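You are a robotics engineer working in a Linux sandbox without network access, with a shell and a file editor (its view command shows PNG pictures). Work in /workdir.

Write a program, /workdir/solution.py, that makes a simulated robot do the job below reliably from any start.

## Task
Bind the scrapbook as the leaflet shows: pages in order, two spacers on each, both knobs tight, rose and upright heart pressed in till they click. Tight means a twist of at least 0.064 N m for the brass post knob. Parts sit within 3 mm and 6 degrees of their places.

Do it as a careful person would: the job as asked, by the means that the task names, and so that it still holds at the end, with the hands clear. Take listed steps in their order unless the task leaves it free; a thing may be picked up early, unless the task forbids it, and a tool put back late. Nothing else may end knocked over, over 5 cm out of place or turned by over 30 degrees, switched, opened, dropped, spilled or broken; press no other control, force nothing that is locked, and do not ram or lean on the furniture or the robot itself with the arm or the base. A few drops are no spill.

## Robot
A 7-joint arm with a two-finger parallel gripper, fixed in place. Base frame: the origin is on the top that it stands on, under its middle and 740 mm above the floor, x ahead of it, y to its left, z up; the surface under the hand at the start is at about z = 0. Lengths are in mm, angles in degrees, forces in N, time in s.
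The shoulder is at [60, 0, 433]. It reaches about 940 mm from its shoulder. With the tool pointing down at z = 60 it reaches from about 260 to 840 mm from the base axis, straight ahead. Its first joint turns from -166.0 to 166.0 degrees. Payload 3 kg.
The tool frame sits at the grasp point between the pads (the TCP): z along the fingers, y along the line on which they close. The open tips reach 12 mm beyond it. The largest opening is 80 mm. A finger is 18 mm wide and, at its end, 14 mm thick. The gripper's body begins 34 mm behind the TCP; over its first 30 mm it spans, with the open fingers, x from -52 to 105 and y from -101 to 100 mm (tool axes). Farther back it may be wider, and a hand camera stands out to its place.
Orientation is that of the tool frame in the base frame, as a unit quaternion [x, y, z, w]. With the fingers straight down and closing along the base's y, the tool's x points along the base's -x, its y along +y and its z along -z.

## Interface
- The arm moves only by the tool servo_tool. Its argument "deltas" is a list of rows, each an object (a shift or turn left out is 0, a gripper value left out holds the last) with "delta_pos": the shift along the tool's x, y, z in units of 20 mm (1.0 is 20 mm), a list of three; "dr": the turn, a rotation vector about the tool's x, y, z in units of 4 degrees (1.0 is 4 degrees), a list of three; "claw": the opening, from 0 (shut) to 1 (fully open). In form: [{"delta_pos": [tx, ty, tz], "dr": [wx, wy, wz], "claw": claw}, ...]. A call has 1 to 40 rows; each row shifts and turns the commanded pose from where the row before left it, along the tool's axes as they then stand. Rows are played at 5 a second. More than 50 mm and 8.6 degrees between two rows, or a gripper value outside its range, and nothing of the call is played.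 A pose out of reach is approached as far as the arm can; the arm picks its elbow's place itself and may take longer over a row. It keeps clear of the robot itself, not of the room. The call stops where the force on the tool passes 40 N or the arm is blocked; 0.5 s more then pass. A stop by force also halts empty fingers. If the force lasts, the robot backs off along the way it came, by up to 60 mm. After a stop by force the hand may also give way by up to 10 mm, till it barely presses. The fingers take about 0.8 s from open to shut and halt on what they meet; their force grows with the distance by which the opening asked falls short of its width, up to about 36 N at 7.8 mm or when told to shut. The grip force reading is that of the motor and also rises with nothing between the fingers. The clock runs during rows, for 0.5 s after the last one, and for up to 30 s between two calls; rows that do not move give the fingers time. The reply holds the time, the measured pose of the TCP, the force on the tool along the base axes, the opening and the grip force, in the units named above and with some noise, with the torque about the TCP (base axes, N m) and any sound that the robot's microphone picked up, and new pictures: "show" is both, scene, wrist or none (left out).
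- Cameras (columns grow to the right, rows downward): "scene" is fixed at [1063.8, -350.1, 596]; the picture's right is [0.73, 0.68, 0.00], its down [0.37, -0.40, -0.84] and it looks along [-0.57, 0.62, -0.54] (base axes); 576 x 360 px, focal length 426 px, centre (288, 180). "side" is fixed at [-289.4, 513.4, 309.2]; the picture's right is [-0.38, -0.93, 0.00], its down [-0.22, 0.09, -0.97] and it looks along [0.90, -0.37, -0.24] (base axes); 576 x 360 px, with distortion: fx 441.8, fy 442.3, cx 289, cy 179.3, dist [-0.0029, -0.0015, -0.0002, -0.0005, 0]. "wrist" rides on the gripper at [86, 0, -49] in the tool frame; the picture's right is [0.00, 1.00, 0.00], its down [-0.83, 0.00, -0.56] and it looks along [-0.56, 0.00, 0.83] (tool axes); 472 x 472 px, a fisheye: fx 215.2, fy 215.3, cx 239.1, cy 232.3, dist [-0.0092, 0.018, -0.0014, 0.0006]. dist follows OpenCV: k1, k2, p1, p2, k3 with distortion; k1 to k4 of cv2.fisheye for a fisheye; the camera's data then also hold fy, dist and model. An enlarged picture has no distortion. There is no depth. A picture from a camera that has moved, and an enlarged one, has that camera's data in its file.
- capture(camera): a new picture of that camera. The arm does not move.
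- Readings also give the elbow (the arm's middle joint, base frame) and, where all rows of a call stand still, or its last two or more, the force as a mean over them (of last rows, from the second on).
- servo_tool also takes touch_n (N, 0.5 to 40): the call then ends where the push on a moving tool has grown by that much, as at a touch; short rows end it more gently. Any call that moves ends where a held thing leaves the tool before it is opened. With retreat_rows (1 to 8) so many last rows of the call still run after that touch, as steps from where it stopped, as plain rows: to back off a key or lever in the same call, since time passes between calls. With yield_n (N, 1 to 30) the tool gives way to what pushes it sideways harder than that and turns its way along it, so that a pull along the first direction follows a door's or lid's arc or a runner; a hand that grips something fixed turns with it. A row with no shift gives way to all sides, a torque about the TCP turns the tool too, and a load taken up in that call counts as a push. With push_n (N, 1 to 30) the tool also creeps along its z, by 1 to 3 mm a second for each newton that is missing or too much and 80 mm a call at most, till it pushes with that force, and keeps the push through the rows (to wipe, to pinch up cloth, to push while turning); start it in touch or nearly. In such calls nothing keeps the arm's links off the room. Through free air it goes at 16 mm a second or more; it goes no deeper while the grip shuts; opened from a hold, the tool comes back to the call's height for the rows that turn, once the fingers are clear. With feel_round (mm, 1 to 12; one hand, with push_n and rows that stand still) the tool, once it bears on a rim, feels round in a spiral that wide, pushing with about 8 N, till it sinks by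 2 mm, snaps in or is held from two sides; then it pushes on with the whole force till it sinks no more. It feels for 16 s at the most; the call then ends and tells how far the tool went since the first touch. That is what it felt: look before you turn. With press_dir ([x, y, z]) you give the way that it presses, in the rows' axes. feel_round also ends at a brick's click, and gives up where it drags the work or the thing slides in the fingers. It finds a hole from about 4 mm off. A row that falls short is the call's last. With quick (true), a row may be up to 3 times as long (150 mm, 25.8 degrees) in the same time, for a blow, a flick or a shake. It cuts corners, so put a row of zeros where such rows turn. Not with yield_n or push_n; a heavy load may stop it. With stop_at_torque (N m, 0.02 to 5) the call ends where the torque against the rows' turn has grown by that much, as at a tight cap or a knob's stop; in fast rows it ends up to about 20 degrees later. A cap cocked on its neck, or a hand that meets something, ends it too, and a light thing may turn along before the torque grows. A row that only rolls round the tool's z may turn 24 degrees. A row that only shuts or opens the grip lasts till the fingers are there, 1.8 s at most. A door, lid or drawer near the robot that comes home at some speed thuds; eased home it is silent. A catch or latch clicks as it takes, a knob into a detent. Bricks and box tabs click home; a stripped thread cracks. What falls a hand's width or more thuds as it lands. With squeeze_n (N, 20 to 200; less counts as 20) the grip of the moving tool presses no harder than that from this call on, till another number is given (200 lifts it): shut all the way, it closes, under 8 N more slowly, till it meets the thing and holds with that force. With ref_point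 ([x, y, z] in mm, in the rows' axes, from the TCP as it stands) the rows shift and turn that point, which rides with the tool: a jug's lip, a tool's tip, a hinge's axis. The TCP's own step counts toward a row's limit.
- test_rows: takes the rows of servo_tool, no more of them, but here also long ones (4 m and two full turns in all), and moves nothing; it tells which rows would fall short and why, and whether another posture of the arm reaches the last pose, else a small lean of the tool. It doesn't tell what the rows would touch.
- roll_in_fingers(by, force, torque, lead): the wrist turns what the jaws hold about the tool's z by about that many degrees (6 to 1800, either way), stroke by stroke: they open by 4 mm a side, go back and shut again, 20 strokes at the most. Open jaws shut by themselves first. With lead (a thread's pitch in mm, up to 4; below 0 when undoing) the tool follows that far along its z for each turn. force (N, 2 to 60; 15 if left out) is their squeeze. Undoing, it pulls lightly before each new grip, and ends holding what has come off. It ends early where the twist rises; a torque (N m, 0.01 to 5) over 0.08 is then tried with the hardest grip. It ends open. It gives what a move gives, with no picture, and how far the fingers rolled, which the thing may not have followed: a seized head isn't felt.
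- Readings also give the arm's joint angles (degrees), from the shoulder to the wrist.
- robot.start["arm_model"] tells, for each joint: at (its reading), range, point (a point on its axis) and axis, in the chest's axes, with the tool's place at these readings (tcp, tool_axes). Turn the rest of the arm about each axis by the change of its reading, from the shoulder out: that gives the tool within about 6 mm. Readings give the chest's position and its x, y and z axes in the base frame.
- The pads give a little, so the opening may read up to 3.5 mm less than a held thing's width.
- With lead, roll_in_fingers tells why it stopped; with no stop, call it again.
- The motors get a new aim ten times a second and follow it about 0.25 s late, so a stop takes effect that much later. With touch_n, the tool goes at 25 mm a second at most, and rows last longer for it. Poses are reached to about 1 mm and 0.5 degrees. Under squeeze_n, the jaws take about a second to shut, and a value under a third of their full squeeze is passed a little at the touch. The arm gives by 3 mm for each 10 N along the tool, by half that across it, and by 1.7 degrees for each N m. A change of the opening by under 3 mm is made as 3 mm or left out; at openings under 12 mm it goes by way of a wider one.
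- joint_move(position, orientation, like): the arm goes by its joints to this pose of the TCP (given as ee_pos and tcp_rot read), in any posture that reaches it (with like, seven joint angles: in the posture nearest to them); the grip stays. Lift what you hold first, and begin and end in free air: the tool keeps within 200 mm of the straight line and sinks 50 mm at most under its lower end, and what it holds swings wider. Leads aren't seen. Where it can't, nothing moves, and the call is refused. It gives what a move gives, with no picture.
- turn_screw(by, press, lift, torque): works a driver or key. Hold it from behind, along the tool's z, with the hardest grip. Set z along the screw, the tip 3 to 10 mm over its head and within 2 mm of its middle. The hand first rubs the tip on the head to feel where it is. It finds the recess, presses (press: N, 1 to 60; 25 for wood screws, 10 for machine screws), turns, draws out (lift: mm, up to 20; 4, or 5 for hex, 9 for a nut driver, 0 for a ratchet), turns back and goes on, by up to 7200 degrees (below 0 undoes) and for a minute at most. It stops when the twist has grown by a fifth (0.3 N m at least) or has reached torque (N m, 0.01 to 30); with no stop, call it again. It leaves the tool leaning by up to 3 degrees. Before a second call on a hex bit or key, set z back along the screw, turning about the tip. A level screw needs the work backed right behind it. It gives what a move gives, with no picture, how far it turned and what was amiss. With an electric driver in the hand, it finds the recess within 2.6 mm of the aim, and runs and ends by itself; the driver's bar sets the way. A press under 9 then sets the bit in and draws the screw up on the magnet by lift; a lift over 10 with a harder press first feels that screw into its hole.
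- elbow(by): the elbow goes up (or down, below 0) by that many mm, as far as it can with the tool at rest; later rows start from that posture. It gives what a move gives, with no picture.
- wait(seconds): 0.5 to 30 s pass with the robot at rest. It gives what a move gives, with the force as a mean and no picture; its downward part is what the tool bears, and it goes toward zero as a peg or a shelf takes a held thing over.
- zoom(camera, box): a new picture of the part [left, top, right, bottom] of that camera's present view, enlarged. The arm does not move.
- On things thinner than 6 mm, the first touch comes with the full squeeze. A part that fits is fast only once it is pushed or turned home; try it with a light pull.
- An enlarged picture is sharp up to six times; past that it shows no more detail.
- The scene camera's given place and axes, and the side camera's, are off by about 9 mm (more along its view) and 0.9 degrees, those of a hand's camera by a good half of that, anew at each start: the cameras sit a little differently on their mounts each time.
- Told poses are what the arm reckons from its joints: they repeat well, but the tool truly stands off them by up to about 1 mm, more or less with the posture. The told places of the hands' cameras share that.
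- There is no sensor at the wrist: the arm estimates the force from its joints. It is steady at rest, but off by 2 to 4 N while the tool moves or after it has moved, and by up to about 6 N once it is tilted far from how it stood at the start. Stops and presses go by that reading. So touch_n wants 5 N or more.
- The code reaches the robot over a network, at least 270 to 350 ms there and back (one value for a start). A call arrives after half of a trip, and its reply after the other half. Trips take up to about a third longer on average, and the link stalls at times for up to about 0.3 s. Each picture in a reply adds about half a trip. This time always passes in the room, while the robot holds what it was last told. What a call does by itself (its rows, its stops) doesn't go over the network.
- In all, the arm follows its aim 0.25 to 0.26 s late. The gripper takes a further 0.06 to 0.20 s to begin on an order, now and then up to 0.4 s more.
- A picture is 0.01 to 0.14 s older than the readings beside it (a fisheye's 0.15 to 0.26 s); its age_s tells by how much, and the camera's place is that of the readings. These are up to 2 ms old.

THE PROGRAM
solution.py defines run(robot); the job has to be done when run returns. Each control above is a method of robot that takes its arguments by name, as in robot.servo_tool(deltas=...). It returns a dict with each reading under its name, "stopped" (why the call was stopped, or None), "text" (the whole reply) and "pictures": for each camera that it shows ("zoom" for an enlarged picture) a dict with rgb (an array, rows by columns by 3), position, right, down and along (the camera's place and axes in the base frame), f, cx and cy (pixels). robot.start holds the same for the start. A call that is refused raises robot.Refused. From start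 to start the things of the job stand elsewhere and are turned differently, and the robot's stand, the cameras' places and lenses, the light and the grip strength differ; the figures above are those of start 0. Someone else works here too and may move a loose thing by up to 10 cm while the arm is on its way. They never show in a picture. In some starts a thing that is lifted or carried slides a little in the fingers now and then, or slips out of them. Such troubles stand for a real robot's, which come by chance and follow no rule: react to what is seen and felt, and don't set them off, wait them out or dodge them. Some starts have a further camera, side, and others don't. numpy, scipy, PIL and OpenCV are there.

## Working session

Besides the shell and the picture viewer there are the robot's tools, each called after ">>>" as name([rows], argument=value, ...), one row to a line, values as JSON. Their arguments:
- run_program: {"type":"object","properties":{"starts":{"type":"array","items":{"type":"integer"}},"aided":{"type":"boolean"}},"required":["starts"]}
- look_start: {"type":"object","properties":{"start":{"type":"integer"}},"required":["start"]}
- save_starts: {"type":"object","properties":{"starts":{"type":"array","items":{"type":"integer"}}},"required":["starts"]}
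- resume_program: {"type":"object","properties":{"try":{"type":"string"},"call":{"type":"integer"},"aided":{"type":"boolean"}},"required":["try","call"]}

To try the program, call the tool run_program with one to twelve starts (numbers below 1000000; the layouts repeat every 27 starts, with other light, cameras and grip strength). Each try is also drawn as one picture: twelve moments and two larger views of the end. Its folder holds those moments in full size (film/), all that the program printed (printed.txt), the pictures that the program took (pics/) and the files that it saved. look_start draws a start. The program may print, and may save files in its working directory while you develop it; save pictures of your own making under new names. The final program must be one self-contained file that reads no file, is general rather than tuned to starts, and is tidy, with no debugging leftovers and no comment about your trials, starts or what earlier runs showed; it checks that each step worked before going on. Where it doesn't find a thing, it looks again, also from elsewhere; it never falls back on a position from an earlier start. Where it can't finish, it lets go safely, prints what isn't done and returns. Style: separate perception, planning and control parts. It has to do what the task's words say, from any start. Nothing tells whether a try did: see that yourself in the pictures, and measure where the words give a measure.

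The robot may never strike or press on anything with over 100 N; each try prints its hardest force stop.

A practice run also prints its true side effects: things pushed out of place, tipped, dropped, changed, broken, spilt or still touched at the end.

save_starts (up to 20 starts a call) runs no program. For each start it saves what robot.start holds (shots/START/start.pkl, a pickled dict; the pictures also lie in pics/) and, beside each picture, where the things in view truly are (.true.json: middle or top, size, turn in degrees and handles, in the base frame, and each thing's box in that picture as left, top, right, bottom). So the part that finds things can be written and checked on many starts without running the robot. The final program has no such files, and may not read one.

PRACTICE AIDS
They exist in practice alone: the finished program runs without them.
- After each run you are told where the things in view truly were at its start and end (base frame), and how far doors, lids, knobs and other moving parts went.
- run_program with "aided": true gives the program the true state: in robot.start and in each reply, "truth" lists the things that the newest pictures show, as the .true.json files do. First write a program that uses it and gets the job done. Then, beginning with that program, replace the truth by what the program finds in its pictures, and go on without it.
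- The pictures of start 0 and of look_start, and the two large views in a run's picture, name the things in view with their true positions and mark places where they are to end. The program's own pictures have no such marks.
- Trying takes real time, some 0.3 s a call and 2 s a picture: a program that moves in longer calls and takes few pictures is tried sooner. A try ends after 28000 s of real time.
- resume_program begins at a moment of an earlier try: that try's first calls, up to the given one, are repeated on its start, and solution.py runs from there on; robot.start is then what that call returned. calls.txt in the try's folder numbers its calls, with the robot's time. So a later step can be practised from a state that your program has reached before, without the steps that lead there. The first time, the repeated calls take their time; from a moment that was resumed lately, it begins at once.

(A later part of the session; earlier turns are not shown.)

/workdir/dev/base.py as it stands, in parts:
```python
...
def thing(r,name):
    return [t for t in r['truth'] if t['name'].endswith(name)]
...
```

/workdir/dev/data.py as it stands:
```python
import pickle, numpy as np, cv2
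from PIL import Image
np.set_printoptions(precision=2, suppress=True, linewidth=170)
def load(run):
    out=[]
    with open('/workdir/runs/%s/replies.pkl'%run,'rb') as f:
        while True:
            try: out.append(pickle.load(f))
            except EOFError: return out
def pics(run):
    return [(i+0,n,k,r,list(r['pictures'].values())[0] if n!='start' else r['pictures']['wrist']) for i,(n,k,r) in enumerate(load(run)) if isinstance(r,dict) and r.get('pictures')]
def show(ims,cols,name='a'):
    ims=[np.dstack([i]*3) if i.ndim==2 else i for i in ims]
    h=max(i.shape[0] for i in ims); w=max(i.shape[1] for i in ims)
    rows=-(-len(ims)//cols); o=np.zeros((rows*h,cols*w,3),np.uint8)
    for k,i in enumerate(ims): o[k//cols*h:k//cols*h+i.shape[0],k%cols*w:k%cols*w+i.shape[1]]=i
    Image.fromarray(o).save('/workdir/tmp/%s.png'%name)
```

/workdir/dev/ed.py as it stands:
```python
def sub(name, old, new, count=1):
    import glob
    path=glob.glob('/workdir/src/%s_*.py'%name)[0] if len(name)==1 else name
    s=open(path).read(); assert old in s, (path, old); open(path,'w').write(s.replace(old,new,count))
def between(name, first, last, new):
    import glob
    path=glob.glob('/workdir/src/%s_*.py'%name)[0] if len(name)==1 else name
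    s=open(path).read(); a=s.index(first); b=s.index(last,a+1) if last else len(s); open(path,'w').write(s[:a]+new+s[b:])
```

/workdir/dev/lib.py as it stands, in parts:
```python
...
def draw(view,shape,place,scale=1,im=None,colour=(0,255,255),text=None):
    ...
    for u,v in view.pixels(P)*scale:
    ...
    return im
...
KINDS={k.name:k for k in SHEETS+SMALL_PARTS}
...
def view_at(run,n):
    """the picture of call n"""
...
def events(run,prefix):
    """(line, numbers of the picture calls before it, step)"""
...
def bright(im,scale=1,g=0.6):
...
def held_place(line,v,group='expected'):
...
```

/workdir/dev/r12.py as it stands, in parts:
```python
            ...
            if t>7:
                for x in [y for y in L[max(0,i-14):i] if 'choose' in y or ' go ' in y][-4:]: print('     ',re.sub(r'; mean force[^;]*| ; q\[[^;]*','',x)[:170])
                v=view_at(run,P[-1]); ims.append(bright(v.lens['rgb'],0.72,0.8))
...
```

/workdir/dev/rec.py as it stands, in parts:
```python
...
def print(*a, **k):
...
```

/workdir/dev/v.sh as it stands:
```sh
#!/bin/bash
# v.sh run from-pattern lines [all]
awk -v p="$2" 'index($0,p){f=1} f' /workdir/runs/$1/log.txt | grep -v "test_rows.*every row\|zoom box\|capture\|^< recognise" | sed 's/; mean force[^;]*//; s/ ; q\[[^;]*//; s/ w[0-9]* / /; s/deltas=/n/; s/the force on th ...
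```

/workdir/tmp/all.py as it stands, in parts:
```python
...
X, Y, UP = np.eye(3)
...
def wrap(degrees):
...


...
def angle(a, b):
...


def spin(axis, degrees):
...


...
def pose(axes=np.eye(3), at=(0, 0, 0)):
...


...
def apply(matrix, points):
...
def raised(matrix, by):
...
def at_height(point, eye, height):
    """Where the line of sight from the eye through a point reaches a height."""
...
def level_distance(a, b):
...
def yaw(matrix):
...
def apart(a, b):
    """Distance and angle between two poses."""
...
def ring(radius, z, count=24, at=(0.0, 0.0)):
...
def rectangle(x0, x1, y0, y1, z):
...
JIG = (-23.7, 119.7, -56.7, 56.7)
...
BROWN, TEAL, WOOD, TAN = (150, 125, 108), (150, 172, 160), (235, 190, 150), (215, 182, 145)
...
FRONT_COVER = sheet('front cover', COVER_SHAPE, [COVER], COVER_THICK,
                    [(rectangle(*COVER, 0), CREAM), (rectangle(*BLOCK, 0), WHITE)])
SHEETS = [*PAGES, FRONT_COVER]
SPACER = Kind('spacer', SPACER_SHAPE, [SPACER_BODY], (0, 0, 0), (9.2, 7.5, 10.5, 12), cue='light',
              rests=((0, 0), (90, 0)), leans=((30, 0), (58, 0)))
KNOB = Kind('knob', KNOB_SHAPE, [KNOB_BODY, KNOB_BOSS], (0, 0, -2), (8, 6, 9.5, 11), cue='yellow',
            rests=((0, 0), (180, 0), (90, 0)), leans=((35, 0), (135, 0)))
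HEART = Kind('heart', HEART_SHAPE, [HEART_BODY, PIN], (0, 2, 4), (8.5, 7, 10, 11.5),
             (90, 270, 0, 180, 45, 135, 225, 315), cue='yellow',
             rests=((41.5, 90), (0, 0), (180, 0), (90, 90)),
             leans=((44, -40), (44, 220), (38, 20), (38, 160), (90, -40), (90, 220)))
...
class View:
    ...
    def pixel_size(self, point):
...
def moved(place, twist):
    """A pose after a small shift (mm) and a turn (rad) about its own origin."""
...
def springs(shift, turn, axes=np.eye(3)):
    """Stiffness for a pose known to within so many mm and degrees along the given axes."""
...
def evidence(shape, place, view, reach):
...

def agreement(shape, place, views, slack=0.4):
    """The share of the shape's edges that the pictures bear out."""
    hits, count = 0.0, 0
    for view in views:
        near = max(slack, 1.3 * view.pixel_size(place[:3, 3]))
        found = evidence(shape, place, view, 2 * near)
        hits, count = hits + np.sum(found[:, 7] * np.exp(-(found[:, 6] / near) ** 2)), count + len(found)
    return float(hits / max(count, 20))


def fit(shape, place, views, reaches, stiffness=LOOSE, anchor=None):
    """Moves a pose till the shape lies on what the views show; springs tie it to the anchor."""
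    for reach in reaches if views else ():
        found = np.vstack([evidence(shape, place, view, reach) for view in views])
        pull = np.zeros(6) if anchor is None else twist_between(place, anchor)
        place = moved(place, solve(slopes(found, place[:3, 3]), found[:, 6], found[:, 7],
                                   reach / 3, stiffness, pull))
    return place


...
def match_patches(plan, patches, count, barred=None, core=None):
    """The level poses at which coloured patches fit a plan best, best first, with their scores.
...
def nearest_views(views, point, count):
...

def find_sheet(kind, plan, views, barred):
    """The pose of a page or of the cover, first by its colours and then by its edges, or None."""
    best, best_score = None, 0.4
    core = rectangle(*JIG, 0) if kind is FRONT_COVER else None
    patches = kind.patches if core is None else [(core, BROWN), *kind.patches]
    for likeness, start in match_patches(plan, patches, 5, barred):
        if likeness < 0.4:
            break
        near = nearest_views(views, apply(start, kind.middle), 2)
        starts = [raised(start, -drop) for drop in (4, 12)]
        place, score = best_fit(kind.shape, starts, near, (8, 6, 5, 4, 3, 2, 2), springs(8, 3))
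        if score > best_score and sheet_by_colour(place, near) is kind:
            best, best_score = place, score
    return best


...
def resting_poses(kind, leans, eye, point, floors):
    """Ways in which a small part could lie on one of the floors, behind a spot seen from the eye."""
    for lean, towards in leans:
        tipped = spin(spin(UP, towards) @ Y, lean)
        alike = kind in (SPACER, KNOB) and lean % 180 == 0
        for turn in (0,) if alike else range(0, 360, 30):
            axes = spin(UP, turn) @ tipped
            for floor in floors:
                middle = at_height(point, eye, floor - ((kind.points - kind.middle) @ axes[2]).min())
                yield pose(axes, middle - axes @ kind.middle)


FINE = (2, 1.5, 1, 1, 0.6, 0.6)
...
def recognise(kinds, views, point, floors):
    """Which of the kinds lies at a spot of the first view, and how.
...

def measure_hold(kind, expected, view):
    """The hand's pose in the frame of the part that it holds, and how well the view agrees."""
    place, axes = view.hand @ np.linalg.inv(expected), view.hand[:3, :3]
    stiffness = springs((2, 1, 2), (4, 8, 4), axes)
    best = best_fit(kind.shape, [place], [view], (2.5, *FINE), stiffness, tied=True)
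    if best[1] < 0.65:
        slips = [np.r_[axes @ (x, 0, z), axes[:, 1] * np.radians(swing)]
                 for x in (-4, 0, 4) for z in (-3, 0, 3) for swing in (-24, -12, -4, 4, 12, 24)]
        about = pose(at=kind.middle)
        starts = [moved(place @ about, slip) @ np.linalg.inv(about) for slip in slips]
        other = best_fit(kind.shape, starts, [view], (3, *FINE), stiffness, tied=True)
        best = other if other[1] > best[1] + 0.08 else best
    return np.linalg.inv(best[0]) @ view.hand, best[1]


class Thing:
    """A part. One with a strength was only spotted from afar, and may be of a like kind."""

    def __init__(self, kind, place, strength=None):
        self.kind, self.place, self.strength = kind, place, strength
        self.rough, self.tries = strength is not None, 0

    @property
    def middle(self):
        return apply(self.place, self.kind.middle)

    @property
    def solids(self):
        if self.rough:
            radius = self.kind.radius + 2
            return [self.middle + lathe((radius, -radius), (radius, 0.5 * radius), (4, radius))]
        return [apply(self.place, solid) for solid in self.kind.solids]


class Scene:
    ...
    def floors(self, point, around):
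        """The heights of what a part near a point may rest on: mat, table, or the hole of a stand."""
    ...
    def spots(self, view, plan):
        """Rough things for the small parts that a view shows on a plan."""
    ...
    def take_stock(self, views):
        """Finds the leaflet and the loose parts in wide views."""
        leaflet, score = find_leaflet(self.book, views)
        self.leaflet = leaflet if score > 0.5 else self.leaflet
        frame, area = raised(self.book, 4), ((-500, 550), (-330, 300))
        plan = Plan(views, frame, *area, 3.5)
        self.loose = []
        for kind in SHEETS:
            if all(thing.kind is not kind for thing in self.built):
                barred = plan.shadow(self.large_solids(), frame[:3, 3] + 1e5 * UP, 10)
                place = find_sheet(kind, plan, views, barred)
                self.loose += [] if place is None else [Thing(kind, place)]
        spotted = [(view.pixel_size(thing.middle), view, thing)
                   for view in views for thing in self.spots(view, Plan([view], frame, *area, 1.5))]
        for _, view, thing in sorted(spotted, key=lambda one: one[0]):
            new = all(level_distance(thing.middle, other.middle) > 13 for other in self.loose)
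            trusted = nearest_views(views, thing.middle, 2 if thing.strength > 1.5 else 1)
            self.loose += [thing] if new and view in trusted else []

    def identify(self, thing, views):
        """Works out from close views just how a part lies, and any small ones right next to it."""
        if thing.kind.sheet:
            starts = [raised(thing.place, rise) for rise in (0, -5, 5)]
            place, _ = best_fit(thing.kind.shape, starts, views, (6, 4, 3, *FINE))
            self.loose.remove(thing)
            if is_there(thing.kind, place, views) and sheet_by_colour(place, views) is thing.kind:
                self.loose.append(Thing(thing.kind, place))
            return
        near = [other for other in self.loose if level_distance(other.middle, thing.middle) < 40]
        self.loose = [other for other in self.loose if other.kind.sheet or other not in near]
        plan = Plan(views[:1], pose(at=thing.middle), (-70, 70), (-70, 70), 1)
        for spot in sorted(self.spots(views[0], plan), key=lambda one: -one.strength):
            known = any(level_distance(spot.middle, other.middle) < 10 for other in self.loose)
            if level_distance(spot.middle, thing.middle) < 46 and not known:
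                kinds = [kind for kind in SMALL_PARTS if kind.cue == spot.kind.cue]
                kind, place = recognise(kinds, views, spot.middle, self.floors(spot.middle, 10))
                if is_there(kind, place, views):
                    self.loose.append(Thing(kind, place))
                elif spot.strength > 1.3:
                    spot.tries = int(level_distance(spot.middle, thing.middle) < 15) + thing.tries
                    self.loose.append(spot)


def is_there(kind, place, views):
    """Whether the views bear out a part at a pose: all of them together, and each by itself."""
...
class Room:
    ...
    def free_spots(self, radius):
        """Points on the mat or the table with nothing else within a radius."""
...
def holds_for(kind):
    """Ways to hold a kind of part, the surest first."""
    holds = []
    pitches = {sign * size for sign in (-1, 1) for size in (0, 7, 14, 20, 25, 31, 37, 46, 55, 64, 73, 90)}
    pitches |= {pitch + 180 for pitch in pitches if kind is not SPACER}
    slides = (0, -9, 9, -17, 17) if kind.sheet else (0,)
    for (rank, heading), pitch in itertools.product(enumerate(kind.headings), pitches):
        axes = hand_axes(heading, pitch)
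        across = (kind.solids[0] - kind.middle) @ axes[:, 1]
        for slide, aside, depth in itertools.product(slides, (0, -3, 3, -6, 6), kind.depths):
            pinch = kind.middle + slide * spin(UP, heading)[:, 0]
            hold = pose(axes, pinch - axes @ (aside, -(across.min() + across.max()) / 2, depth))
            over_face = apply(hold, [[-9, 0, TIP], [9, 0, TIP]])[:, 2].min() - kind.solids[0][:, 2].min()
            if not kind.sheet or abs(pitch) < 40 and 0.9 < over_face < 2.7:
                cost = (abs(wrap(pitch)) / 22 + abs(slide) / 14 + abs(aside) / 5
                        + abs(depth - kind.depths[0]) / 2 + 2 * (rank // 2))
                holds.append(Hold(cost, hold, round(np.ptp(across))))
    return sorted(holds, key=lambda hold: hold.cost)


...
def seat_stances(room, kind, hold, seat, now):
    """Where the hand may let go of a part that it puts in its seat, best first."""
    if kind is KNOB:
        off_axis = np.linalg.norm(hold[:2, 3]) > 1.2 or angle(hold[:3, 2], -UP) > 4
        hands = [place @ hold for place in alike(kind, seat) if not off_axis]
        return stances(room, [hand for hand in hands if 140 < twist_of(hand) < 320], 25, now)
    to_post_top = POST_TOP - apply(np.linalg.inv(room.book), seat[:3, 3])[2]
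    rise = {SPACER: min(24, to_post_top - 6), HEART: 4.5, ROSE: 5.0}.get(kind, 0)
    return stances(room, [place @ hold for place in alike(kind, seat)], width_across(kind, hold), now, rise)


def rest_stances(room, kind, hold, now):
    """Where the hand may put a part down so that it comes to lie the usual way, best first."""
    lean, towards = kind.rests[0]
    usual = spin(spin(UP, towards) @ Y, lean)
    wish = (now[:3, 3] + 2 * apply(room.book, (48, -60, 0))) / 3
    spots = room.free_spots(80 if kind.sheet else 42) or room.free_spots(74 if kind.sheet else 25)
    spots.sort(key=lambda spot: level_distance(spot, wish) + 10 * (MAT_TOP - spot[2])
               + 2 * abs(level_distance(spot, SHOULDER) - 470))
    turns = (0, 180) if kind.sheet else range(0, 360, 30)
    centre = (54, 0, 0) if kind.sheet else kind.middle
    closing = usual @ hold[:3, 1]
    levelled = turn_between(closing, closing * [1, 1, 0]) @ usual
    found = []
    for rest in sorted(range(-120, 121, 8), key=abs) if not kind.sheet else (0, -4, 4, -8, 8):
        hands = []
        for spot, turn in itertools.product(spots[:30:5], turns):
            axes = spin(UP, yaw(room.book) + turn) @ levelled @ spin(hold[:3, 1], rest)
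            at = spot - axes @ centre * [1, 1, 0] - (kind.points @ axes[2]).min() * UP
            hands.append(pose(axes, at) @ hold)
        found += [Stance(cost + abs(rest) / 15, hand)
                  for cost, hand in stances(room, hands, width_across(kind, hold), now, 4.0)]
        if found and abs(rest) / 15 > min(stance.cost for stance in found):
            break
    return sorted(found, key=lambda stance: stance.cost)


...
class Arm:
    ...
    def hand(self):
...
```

View /workdir/tmp/a.png

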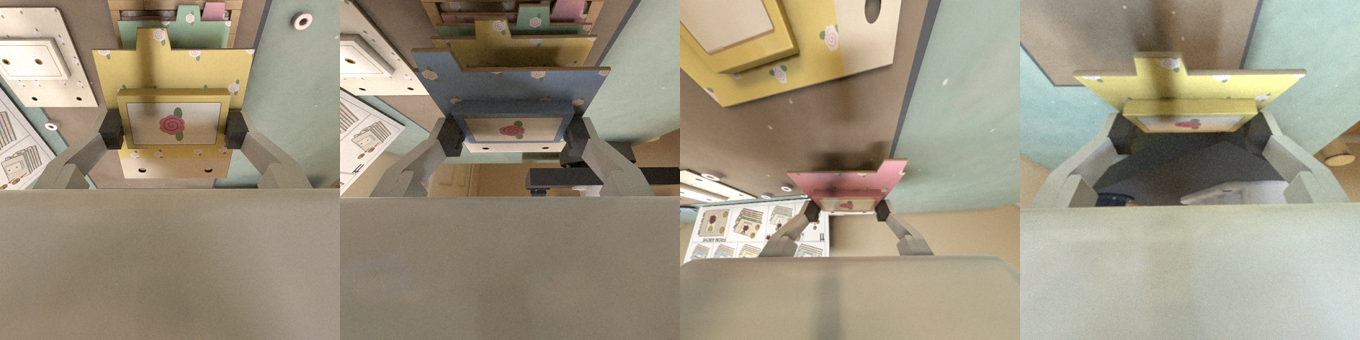

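```bash
cd /workdir; grep -n -B9 "held thing left" runs/014_start13/log.txt | grep -v "test_rows\|zoom" | sed 's/; mean force[^;]*//; s/ ; q\[[^;]*//' | cut -c1-200; grep -c "heard" runs/014_*/log.txt; grep -h "heard" runs/014_*/log.txt | sed 's/.*heard/heard/' | cut -c1-80 | sort | uniq -c; grep take_stock runs/014_start13/log.txt | sed -n '4,6p' | sed 's/[a-z]* page[^;]*;//g; s/leaflet[^a-z]*t[0-9.]* y[-0-9.]*//' | cut -c1-450
```

```text
124-  #101 w257 go deltas=6 touch_n=8 t170.4 ; [421.4, 166.2, 25.2] ; F[-1.0, -0.8, 1.5] ; w23.9
125-  #102 w262 go deltas=2 t171.7 ; [422.3, 166.2, 25.5] ; F[-2.3, -0.4, 3.0] ; w23.9
126-  #103 w268 go deltas=2 t173.0 ; [421.9, 166.5, 25.5] ; F[0.0, -1.3, 3.5] ; w24.2
127-  #104 w275 go deltas=2 squeeze_n=200 t174.4 ; [421.8, 166.4, 25.6] ; F[-1.1, -0.8, 4.9] ; w14.6
128-  #105 w279 go deltas=5 t176.4 ; [421.8, 166.5, 60.9] ; F[0.0, -1.2, -1.3] ; w14.6
130-< measure_hold part at [-1.44, -0.11, 11.05] z-axis [-15.3, 0.5] 0.86 (expected part at [0.08, -0.0, 11.1] z-axis [-14.2, -0.1]) turn 1.3 
133:  #109 w284 go deltas=8 t179.5 ; [424.9, 219.9, 100.5] ; F[0.2, -1.6, 1.0] ; w0.0; stopped in row 5: the held thing left the tool; the commanded pose is now the measured one
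--
192-  #157 w394 go deltas=6 touch_n=8 t269.8 ; [425.0, 170.9, 26.6] ; F[-0.3, -0.7, 1.7] ; w24.2
193-  #158 w396 go deltas=2 t271.1 ; [423.6, 170.9, 25.8] ; F[-0.2, -0.9, 1.6] ; w24.2
194-  #159 w399 go deltas=2 t272.3 ; [424.9, 170.8, 26.6] ; F[0.9, -2.3, 1.1] ; w24.2
195-  #160 w400 go deltas=2 squeeze_n=200 t273.9 ; [424.9, 170.8, 26.6] ; F[0.9, -2.3, 1.0] ; w14.6
196-  #161 w402 go deltas=5 t275.7 ; [424.8, 170.5, 62.4] ; F[2.1, -0.4, 0.6] ; w14.6
198-< measure_hold part at [-0.47, -0.16, 12.67] z-axis [-20.3, 0.0] 0.84 (expected part at [0.22, 0.0, 12.23] z-axis [-20.0, 0.1]) turn 0.4 
201:  #165 w406 go deltas=8 t278.9 ; [425.9, 243.5, 102.1] ; F[-0.3, -2.0, -0.4] ; w0.0; stopped in row 6: the held thing left the tool; the commanded pose is now the measured one
runs/014_start0/log.txt:0
runs/014_start12/log.txt:0
runs/014_start13/log.txt:0
runs/014_start6/log.txt:0
< take_stock     front cover [485, 395, 19] t1; rose [599, 325, 29] 2.6; knob [727, 317, 21] 2.4; spacer [443, 322, 17] 2.0; spacer [325, 272, 17] 2.0; spacer [426, 173, 17] 2.4; knob [600, 260, 21] 2.3; spacer [365, 291, 17] 2.0; spacer [307, 317, 17] 2.1; spacer [520, 122, 6] 1.7; spacer [372, 423, 17] 2.2; spacer [341, 422, 17] 2.3; knob [602, 439, 10] 2.5 (14.3s)
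< take_stock     knob [728, 318, 21] 2.3; spacer [443, 323, 17] 2.1; spacer [308, 316, 17] 1.8; knob [600, 259, 21] 2.4; spacer [387, 190, 17] 2.1; rose [601, 324, 29] 2.5; spacer [326, 272, 17] 1.9; spacer [364, 290, 17] 2.0; spacer [420, 354, 17] 2.8; spacer [524, 357, 17] 1.4; spacer [520, 122, 6] 1.7; spacer [342, 423, 17] 2.3; spacer [373, 424, 17] 2.1; spacer [418, 438, 6] 2.9; spacer [537, 444, 6] 1.2; knob [602, 439, 10] 2.4 (11.8s)
< take_stock     front cover [485, 395, 19] t1; rose [599, 325, 29] 2.5; knob [727, 317, 21] 2.4; spacer [443, 322, 17] 2.0; spacer [325, 272, 17] 2.0; spacer [387, 192, 17] 1.9; knob [600, 260, 21] 2.4; spacer [365, 291, 17] 1.9; spacer [307, 315, 17] 2.1; spacer [520, 122, 6] 1.9; spacer [373, 423, 17] 2.2; spacer [341, 422, 17] 2.3; knob [602, 439, 10] 2.5 (11.9s)
```

```bash
cd /workdir; cat > dev/p5.py <<'E'
from ed import *
sub('e','''        alike = kind in (SPACER, KNOB) and lean % 180 == 0
        for turn in (0,) if alike else range(0, 360, 30):
            axes = spin(UP, turn) @ tipped
            for floor in floors:
                middle = at_height(point, eye, floor - ((kind.points - kind.middle) @ axes[2]).min())
                yield pose(axes, middle - axes @ kind.middle)
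''','''        for turn, floor in itertools.product(range(0, 360, 30), floors):
            axes = spin(UP, turn) @ tipped
            middle = at_height(point, eye, floor - ((kind.points - kind.middle) @ axes[2]).min())
            if kind in (SPACER, KNOB) and lean % 180 == 0:  # turning changes nothing: try beside it
                middle = middle + turn / 60 * spin(UP, 4.6 * turn)[:, 0]
            yield pose(axes, middle - axes @ kind.middle)
''')
between('d','def agreement','def fit(','''def support(shape, place, views, slack=0.4):
    """How many of the shape's edge points the pictures bear out, and how many are in view."""
    hits, count = 0.0, 0
    for view in views:
        near = max(slack, 1.3 * view.pixel_size(place[:3, 3]))
        found = evidence(shape, place, view, 2 * near)
        hits, count = hits + np.sum(found[:, 7] * np.exp(-(found[:, 6] / near) ** 2)), count + len(found)
    return float(hits), count


def agreement(shape, place, views, slack=0.4):
    """The share of the shape's edges that the pictures bear out."""
    hits, count = support(shape, place, views, slack)
    return hits / max(count, 20)


''')
between('e','def measure_hold','class Thing','''def measure_hold(kind, expected, view):
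    """The hand's pose in the frame of the part that it holds, and how well the view agrees.

    One view tells little about depth, so a part is taken to have kept its place across the
    fingers unless the view clearly says otherwise.
    """
    def merit(place):
        hits, count = support(kind.shape, place, [view])
        return hits - 0.3 * count

    place, axes = view.hand @ np.linalg.inv(expected), view.hand[:3, :3]
    kept, free = springs((0.3, 1, 2), (4, 6, 4), axes), springs((3, 1, 3), (4, 8, 4), axes)
    best = fit(kind.shape, place, [view], (2.5, *FINE), free if kind.sheet else kept, place)
    slips = [np.zeros(6)]
    if agreement(kind.shape, best, [view]) < 0.68:
        slips += [np.r_[axes @ (x, 0, z), axes[:, 1] * np.radians(swing)]
                  for x in (-4, 0, 4) for z in (-3, 0, 3, 6) for swing in (-24, -12, -4, 4, 12, 24)]
    about = pose(at=kind.middle)
    starts = [moved(place @ about, slip) @ np.linalg.inv(about) for slip in slips]
    other = max((fit(kind.shape, start, [view], (3, *FINE), free, start) for start in starts), key=merit)
    best = other if merit(other) > merit(best) + 0.15 * abs(merit(best)) + 2 else best
    return np.linalg.inv(best) @ view.hand, agreement(kind.shape, best, [view])


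''')
sub('e','''def find_sheet(kind, plan, views, barred):
    """The pose of a page or of the cover, first by its colours and then by its edges, or None."""
    best, best_score = None, 0.4
    core = rectangle(*JIG, 0) if kind is FRONT_COVER else None
    patches = kind.patches if core is None else [(core, BROWN), *kind.patches]
    for likeness, start in match_patches(plan, patches, 5, barred):
        if likeness < 0.4:
            break
        near = nearest_views(views, apply(start, kind.middle), 2)
        starts = [raised(start, -drop) for drop in (4, 12)]
''','''def find_sheet(kind, plan, views, barred, last_seen):
    """The pose of a page or of the cover, first by its colours and then by its edges, or None."""
    best, best_score = None, 0.4
    patches = [(rectangle(*JIG, 0), BROWN)] * (kind is FRONT_COVER) + kind.patches
    guesses = [[raised(start, -4), raised(start, -12)]
               for likeness, start in match_patches(plan, patches, 5, barred) if likeness > 0.4]
    for starts in guesses + [[place] for place in last_seen]:
        near = nearest_views(views, apply(starts[0], kind.middle), 2)
''')
sub('e','''        self.loose = []
        for kind in SHEETS:''','''        earlier, self.loose = self.loose, []
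        for kind in SHEETS:''')
sub('e','''find_sheet(kind, plan, views, barred)
''','''find_sheet(kind, plan, views, barred,
                                   [thing.place for thing in earlier if thing.kind is kind])
''')
sub('f','''                        + abs(depth - kind.depths[0]) / 2 + 2 * (rank // 2))''','''                        + abs(depth - kind.depths[0]) / 1.5 + 2 * (rank // 2)
                        + max(0, -wrap(pitch)) / 30)  # the camera then sees the part edge on''')
sub('f','''    for rest in sorted(range(-120, 121, 8), key=abs) if not kind.sheet else (0, -4, 4, -8, 8):
        hands = []
        for spot, turn in itertools.product(spots[:30:5], turns):
            axes = spin(UP, yaw(room.book) + turn) @ levelled @ spin(hold[:3, 1], rest)
            at = spot - axes @ centre * [1, 1, 0] - (kind.points @ axes[2]).min() * UP
            hands.append(pose(axes, at) @ hold)
''','''    for rest in sorted(range(-120, 121, 8), key=abs):
        hands = []
        for spot, turn in itertools.product(spots[:30:5], turns):
            axes = spin(UP, yaw(room.book) + turn) @ levelled @ spin(hold[:3, 1], rest)
            low = -(kind.points - kind.middle) @ (UP if kind.sheet else axes[2])  # a sheet swings flat
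            hands.append(pose(axes, spot + low.max() * UP - axes @ kind.middle) @ hold)
''')
sub('f',"    centre = (54, 0, 0) if kind.sheet else kind.middle\n","")
sub('f',"room.free_spots(80 if kind.sheet else 42) or room.free_spots(74 if kind.sheet else 25)","room.free_spots(92 if kind.sheet else 42) or room.free_spots(82 if kind.sheet else 25)")
sub('f',"np.linalg.norm(hold[:2, 3]) > 1.2","np.linalg.norm(hold[:2, 3]) > 1.5")
sub('e','''                kind, place = recognise(kinds, views, spot.middle, self.floors(spot.middle, 10))
                if is_there(kind, place, views):
                    self.loose.append(Thing(kind, place))
                elif spot.strength > 1.3:
                    spot.tries = int(level_distance(spot.middle, thing.middle) < 15) + thing.tries
                    self.loose.append(spot)
''','''                wanted = level_distance(spot.middle, thing.middle) < 15
                for point in [spot.middle, *(spot.middle + ring(5, 0, 5) if wanted else ())]:
                    kind, place = recognise(kinds, views, point, self.floors(point, 10))
                    if is_there(kind, place, views):
                        self.loose.append(Thing(kind, place))
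                        break
                else:
                    spot.tries = int(wanted) + thing.tries
                    self.loose += [spot] if spot.strength > 1.3 else []
''')
E
python dev/p5.py
cat > dev/r13.py <<'E'
from lib import *
import collections
D=collections.defaultdict(list)
for run in sys.argv[1:]:
    for l,P,step in events(run,'< measure_hold'):
        kind=SPACER if 'spacer' in step else KNOB if 'knob' in step else KINDS[step]
        v=view_at(run,P[-1]); p=held_place(l,v)
        if kind is HEART: continue
        if kind.sheet: p=max([p,p@pose(spin(UP,180))],key=lambda q:-np.linalg.norm(apply(q,kind.middle)-v.hand[:3,3]))
        h,s=measure_hold(kind,np.linalg.inv(p)@v.hand,v); q=v.hand@np.linalg.inv(h)
        D['sheet' if kind.sheet else kind.name].append((run+' '+str(P[-1]),np.r_[(q[:3,3]-p[:3,3])@v.hand[:3,:3],angle(p[:3,2],q[:3,2]),s]))
for k,v in D.items():
    A=np.array([x[1] for x in v]); med=np.median(A,0); print(k,len(A),'median',med,'mad',np.median(abs(A-med),0))
    for n,x in v:
        if np.linalg.norm((x-med)[:3])>1.0 or x[3]>3 or x[4]<0.55: print('    ',n,x)
E
python dev/r13.py 014_start0 014_start13 > tmp/o1 2>&1 & python dev/r13.py 014_start6 014_start12 > tmp/o2 2>&1; wait; cat tmp/o1 tmp/o2
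```

```text
sheet 31 median [-0.07  0.04 -0.02  0.23  0.82] mad [0.18 0.07 0.16 0.14 0.02]
     014_start0 485 [-0.51 -0.72  0.03  4.03  0.33]
     014_start0 489 [ -2.05  -0.07 -18.62  22.68   0.8 ]
     014_start0 497 [10.53  0.17 31.33 21.44  0.35]
     014_start13 291 [0.11 0.27 4.27 1.68 0.84]
     014_start13 299 [-0.52  0.05 -5.39  4.74  0.85]
     014_start13 436 [-0.45  0.1  -7.51  7.68  0.83]
     014_start13 583 [-2.61 -0.04 -5.99  5.55  0.82]
spacer 34 median [-0.02 -0.    0.01  0.6   0.83] mad [0.01 0.06 0.05 0.35 0.03]
     014_start13 106 [-0.08 -0.12 -1.14  1.96  0.86]
knob 7 median [-0.03  0.32  0.07  0.68  0.84] mad [0.06 0.02 0.11 0.25 0.02]
sheet 32 median [-0.02  0.04 -0.11  0.2   0.8 ] mad [0.23 0.1  0.2  0.1  0.06]
     014_start6 263 [ 1.2  -0.14 13.66 12.44  0.51]
     014_start12 43 [ 0.5   0.62 -1.32  1.03  0.61]
     014_start12 758 [ 1.11 -1.03 -8.2   4.56  0.43]
     014_start12 762 [ -4.99  -0.06 -17.24  22.52   0.85]
     014_start12 770 [ -2.09   0.   -22.2   23.95   0.77]
spacer 32 median [-0.02  0.01  0.01  0.55  0.82] mad [0.01 0.05 0.05 0.34 0.02]
     014_start12 144 [-0.04  0.01 -0.19  4.28  0.81]
knob 27 median [-0.09  0.08  0.08  0.84  0.82] mad [0.04 0.04 0.14 0.2  0.01]
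```

```bash
cd /workdir; cat > dev/r14.py <<'E'
from lib import *
ims=[]
for run,n in (('014_start6',263),('014_start12',43),('014_start0',485),('014_start12',758)):
    l,P,step=[e for e in events(run,'< measure_hold') if e[1][-1]==n][0]; print(step,l[15:]); kind=KINDS[step]
    v=view_at(run,n); p=held_place(l,v); p=min([p@pose(spin(UP,t)) for t in (0,90,180,270)],key=lambda q:np.linalg.norm(apply(q,kind.middle)-v.hand[:3,3]))
    h,s=measure_hold(kind,np.linalg.inv(p)@v.hand,v); q=v.hand@np.linalg.inv(h); print(apart(p,q),s)
    im=draw(v,kind.shape,p,1.4,bright(v.lens['rgb'],1.4,.8),(255,0,255)); ims.append(draw(v,kind.shape,q,1.4,im)[:400])
show(ims,2)
E
python dev/r14.py
```

```text
yellow page part at [-53.05, -0.08, 40.79] z-axis [-28.6, -0.0] 0.61 (expected part at [-58.54, -0.09, 23.9] z-axis [-6.9, -0.0]) turn 21.7
(13.717256809070921, 12.441138504131553) 0.5115386400929318
pink page part at [-35.3, -0.05, 54.35] z-axis [-40.6, -0.1] 0.80 (expected part at [-53.82, -0.06, 31.26] z-axis [-13.9, -0.0]) turn 26.7
(1.5390543751767525, 1.0422616976593748) 0.6141026784701162
front cover part at [0.16, 60.38, 16.71] z-axis [-0.0, 0.1] 0.69 (expected part at [-0.19, 59.99, 17.49] z-axis [-0.0, 0.1]) turn 0.1
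(0.964758458937643, 0.05475990771411249) 0.6938148487034173
front cover part at [0.11, 60.06, 16.21] z-axis [0.7, -0.1] 0.68 (expected part at [0.39, 60.0, 16.69] z-axis [0.3, -0.0]) turn 0.4
(0.572403223240558, 0.4075786412154197) 0.6801605082310377
```

View /workdir/tmp/a.png

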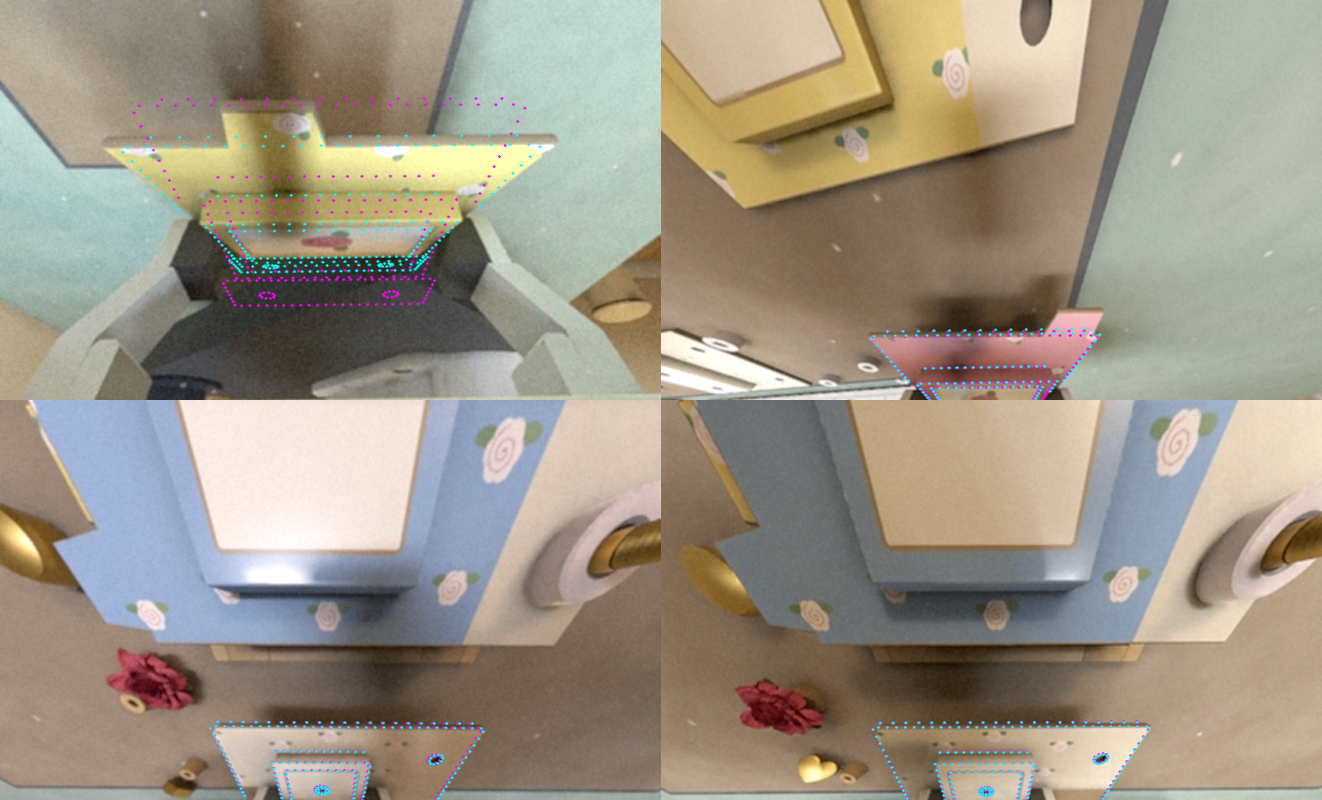

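```bash
cd /workdir; grep -h -B1 "^< insert" runs/014_*/log.txt | grep "^< insert" | awk '{print $3, int($7)}' | sort | uniq -c | tr '\n' ';'; echo; grep -h "find_on_seat" runs/014_*/log.txt | sed 's/< find_on_seat //' | tr '\n' ';' | cut -c1-2300; echo; dev/v.sh 014_start0 "#701 " 24 all | grep -v "touch_n" | cut -c1-200
```

```text
      1 False 16;      1 False 17;      1 False 2;      1 False 29;      1 False 35;      1 False 40;      1 False 41;      1 False 43;     41 True 0;      5 True 1;      1 True 2;      1 True 34;      4 True 6;
[-0.4, -0.4, 0.1] t0.2 y0.2 0.76 ;[0.2, -0.2, 0.3] t0.4 y1.6 0.60 ;[-0.1, -0.0, -0.3] t0.2 y0.9 0.57 ;[-0.9, 1.1, 0.1] t0.2 y0.8 0.84 ;[-0.0, 0.2, 1.8] t0.4 y-1.2 0.59 ;[-0.6, -0.2, -1.0] t0.4 y0.8 0.51 ;[-0.7, 0.1, 0.1] t0.1 y-0.2 0.83 ;[-0.0, -0.1, 0.3] t1.3 y2.1 0.73 ;[-0.1, -0.1, 0.0] t1.0 y0.4 0.74 ;[-0.1, 0.2, 0.2] t0.1 y-0.1 0.84 ;[-0.0, -0.1, 0.1] t0.2 y0.9 0.64 ;[-0.6, -0.2, -0.2] t0.2 y-1.8 0.56 ;[0.2, 0.1, -0.0] t0.0 y-0.0 0.74 ;[-0.0, 0.2, 0.3] t0.2 y-0.4 0.71 ;[-0.0, 0.1, 0.5] t0.2 y3.3 0.74 ;[0.1, -0.0, 1.7] t1.2 y-9.2 0.51 ;[0.3, -0.1, -0.3] t0.1 y0.1 0.83 ;[-0.2, 0.3, -0.9] t0.3 y-1.9 0.67 ;[0.0, -0.3, -0.1] t0.3 y1.7 0.69 ;[-0.5, 0.1, -0.7] t0.1 y-0.1 0.86 ;[-0.0, 0.4, -0.7] t0.3 y-2.5 0.58 ;[0.3, -0.0, -0.2] t0.5 y1.8 0.69 ;[0.1, -0.5, 0.1] t0.2 y-0.0 0.81 ;[0.1, 0.3, -0.3] t0.2 y1.3 0.57 ;[0.1, -0.3, -0.1] t0.6 y2.1 0.60 ;[-0.7, 0.1, -0.2] t0.1 y-0.1 0.85 ;[-0.6, -0.2, 0.5] t0.2 y-1.3 0.58 ;[0.2, 0.0, 0.3] t0.5 y1.3 0.73 ;[-1.2, 0.4, 2.1] t1.7 y0.1 0.75 ;[0.0, 0.3, -0.7] t0.2 y-0.0 0.79 ;[0.2, 0.1, 1.5] t0.6 y-3.2 0.69 ;[0.5, -0.3, -0.6] t0.2 y-0.2 0.85 ;[0.4, -0.4, -0.8] t0.6 y0.9 0.51 ;[0.2, -0.5, 0.0] t0.6 y0.8 0.59 ;[0.0, 0.8, -0.6] t0.1 y-0.3 0.86 ;[-0.1, -0.1, -0.8] t0.2 y-0.4 0.55 ;[0.2, -0.0, -0.5] t0.4 y-0.7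 0.57 ;[0.4, 0.0, -0.5] t0.0 y0.1 0.88 ;[0.2, 0.1, -0.5] t0.3 y-2.1 0.63 ;[0.0, -0.1, -0.5] t0.6 y-0.5 0.74 ;[0.3, 0.4, 0.1] t0.1 y0.1 0.82 ;[0.3, 0.2, 0.1] t0.5 y1.4 0.60 ;[0.1, -0.5, -0.3] t0.5 y-0.9 0.60 ;[0.8, 0.1, -0.4] t0.3 y-0.2 0.75 ;[0.2, -0.5, 0.9] t0.3 y-1.0 0.57 ;[0.0, 0.6, 1.3] t0.5 y-3.7 0.58 ;[0.6, 0.6, -0.2] t0.2 y-0.0 0.82 ;[0.0, -0.2, -0.0] t0.4 y-1.4 0.63 ;[0.2, 0.1, 0.7] t0.5 y-1.6 0.62 ;[0.4, -0.6, 0.3] t0.0 y0.2 0.84 ;[-0.0, -0.1, 0.9] t0.2 y0.5 0.62 ;

  #703 go n11 t1312.6 ; [481.6, 212.7, 105.6] ; F[-0.5, -1.6, 0.5] ; w23.5
< measure_hold [1.2, -0.19, 11.91] [-30.5, 0.2] 0.80 (expected [2.68, 0.01, 11.07] [-30.4, 0.2]) turn 0.2 
> put_down 
  #707 go n11 t1317.2 ; [414.7, 298.3, 64.7] ; F[2.2, -0.9, -0.3] ; w23.5
  #709 go n2 t1321.9 ; [415.3, 298.6, 28.5] ; F[0.3, 0.3, 1.3] ; w33.5
  #710 go n4 t1323.6 ; [415.1, 298.2, 53.7] ; F[0.0, 0.1, -1.4] ; w33.5
  #712 go n7 t1326.5 ; [377.4, 365.3, 113.0] ; F[0.7, -0.5, -0.7] ; w79.7
  #715 go n5 t1329.3 ; [415.5, 299.3, 71.9] ; F[1.6, -0.1, 1.0] ; w79.7
< is_there True heart [417.3, 293.3, 17.8] t41.6 y30.1 [0.72, 0.58] 
< choose_pick cost 1.3 [3.25, -0.0, 11.57] [-20.0, -0.0] grasp [413.7, 299.6, 27.3] h-60 p22 tw251 drop [481.7, 215.5, 91.5] h-90 p-20 tw251 
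  #719 go n5 t1335.6 ; [414.4, 299.3, 66.8] ; F[1.3, 3.0, -1.9] ; w31.9
  #722 go n2 t1339.9 ; [413.5, 299.5, 38.5] ; F[1.8, 3.5, -0.3] ; w31.9
  #723 go n2 t1341.2 ; [414.4, 299.2, 39.8] ; F[0.9, 3.0, -1.4] ; w31.9
  #724 go n2 t1342.6 ; [414.5, 299.1, 39.8] ; F[1.1, 3.0, -1.1] ; w31.9
  #725 go n2 t1343.8 ; [413.7, 300.0, 38.5] ; F[0.6, 2.4, -0.7] ; w31.9
  #727 go n2 t1347.2 ; [413.7, 299.3, 27.7] ; F[0.5, 2.3, -0.4] ; w31.9
  #728 go n2 squeeze_n=200 t1348.7 ; [413.7, 299.2, 27.5] ; F[0.5, 2.3, -0.4] ; w23.5
  #729 go n6 t1350.8 ; [413.4, 299.4, 63.8] ; F[2.4, 1.0, -1.3] ; w23.5
< measure_hold [2.46, 0.15, 11.98] [-23.1, -1.5] 0.74 (expected [3.11, -0.02, 11.78] [-19.9, 0.1]) turn 3.7 
  #733 go n12 t1355.5 ; [481.9, 213.3, 107.4] ; F[-0.5, -0.3, -1.4] ; w23.5
< measure_hold [1.6, 0.77, 12.44] [-23.2, -3.2] 0.74 (expected [2.46, 0.15, 11.98] [-23.1, -1.5]) turn 1.9 
```

```bash
cd /workdir; for r in 0 6 12 13; do grep "========\|^< insert\|touch_n=6\|touch_n=10\|push_n\|^< measure_h" runs/014_start$r/log.txt | sed 's/; mean force[^;]*//; s/ ; q\[[^;]*//; s/the force on the tool changed by as much as was asked.*/TOUCH/; s/(expected.*) //; s/part at//; s/z-axis//; s/ w[0-9]* / /' | awk -v r=$r '/========/{s=$0} {h[NR]=$0} /insert False|insert True.*left [1-9][0-9]/{print r, s; print h[NR-2]; print h[NR-1]; print $0}' | cut -c1-170; done | grep -v "^> do" | head -44
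```

```text
0 > do ======== lower spacer on the pink page (call 94)
< measure_hold  [-0.99, 0.23, 9.92]  [-0.5, -0.1] 0.82 turn 0.3 
  #127 go deltas=18 touch_n=6 t199.7 ; [421.0, 165.8, 90.0] ; F[0.9, -1.4, -1.7] ; w15.1; stopped in row 2: TOUCH
< insert False depth 1.2 left 43.9 
0 > do ======== lower spacer on the green page (call 214)
< measure_hold  [-0.51, 0.16, 9.73]  [-0.3, 0.5] 0.83 turn 0.2 
  #244 go deltas=18 touch_n=6 t360.5 ; [422.6, 167.0, 90.7] ; F[-0.4, 0.4, -0.8] ; w15.1; stopped in row 2: TOUCH
< insert False depth 0.1 left 41.1 
0 > do ======== heart (call 648)
< measure_hold  [1.6, 0.77, 12.44]  [-23.2, -3.2] 0.74 turn 1.9 
  #741 go deltas=7 touch_n=6 t1365.8 ; [482.3, 212.8, 96.0] ; F[0.3, -0.9, 1.6] ; w23.5; stopped in row 7: TOUCH
< insert False depth 1.1 left 2.6 
6 > do ======== lower spacer on the pink page (call 99)
< measure_hold  [-0.27, 0.1, 10.4]  [-0.7, 0.3] 0.86 turn 0.3 
  #133 go deltas=18 touch_n=6 t202.6 ; [323.0, 415.5, 80.2] ; F[0.0, -0.3, -2.3] ; w14.9; stopped in row 5: TOUCH
< insert True depth 11.1 left 34.5 
13 > do ======== green page (call 271)
< measure_hold  [-60.34, 0.14, 20.27]  [-1.7, 0.1] 0.83 turn 1.7 
< measure_hold  [-60.88, 0.19, 14.88]  [3.0, -0.3] 0.86 turn 4.8 
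< insert False depth 12.6 left 35.6 
13 > do ======== upper spacer on the green page (call 318)
< measure_hold  [-0.85, -0.1, 10.05]  [-0.6, 0.1] 0.79 turn 0.5 
  #346 go deltas=18 touch_n=6 t555.8 ; [422.6, 271.8, 89.8] ; F[-1.1, -1.1, -3.4] ; w14.3; stopped in row 3: TOUCH
< insert False depth 0.9 left 40.3 
13 > do ======== yellow page (call 399)
< measure_hold  [-60.66, 0.15, 16.11]  [-0.3, -0.0] 0.83 turn 0.1 
  #431 go deltas=6 touch_n=10 t669.6 ; [482.3, 244.9, 77.2] ; F[-0.8, 0.1, 1.0] ; w65.1; stopped in row 2: TOUCH
< insert False depth 15.4 left 17.8 
13 > do ======== lower spacer on the yellow page (call 489)
< measure_hold  [2.1, -0.18, 9.75]  [-7.4, 0.2] 0.85 turn 0.4 
  #538 go deltas=16 touch_n=6 t819.3 ; [423.0, 217.8, 89.8] ; F[-1.6, -1.0, -1.8] ; w14.9; stopped in row 5: TOUCH
< insert False depth 1.1 left 29.7 
13 > do ======== blue page (call 555)
< measure_hold  [-54.39, 0.43, 38.61]  [-20.1, 0.1] 0.77 turn 0.3 
< measure_hold  [-33.87, 0.43, 59.51]  [-46.2, 0.6] 0.83 turn 26.1 
< insert False depth 38.5 left 16.5 
```

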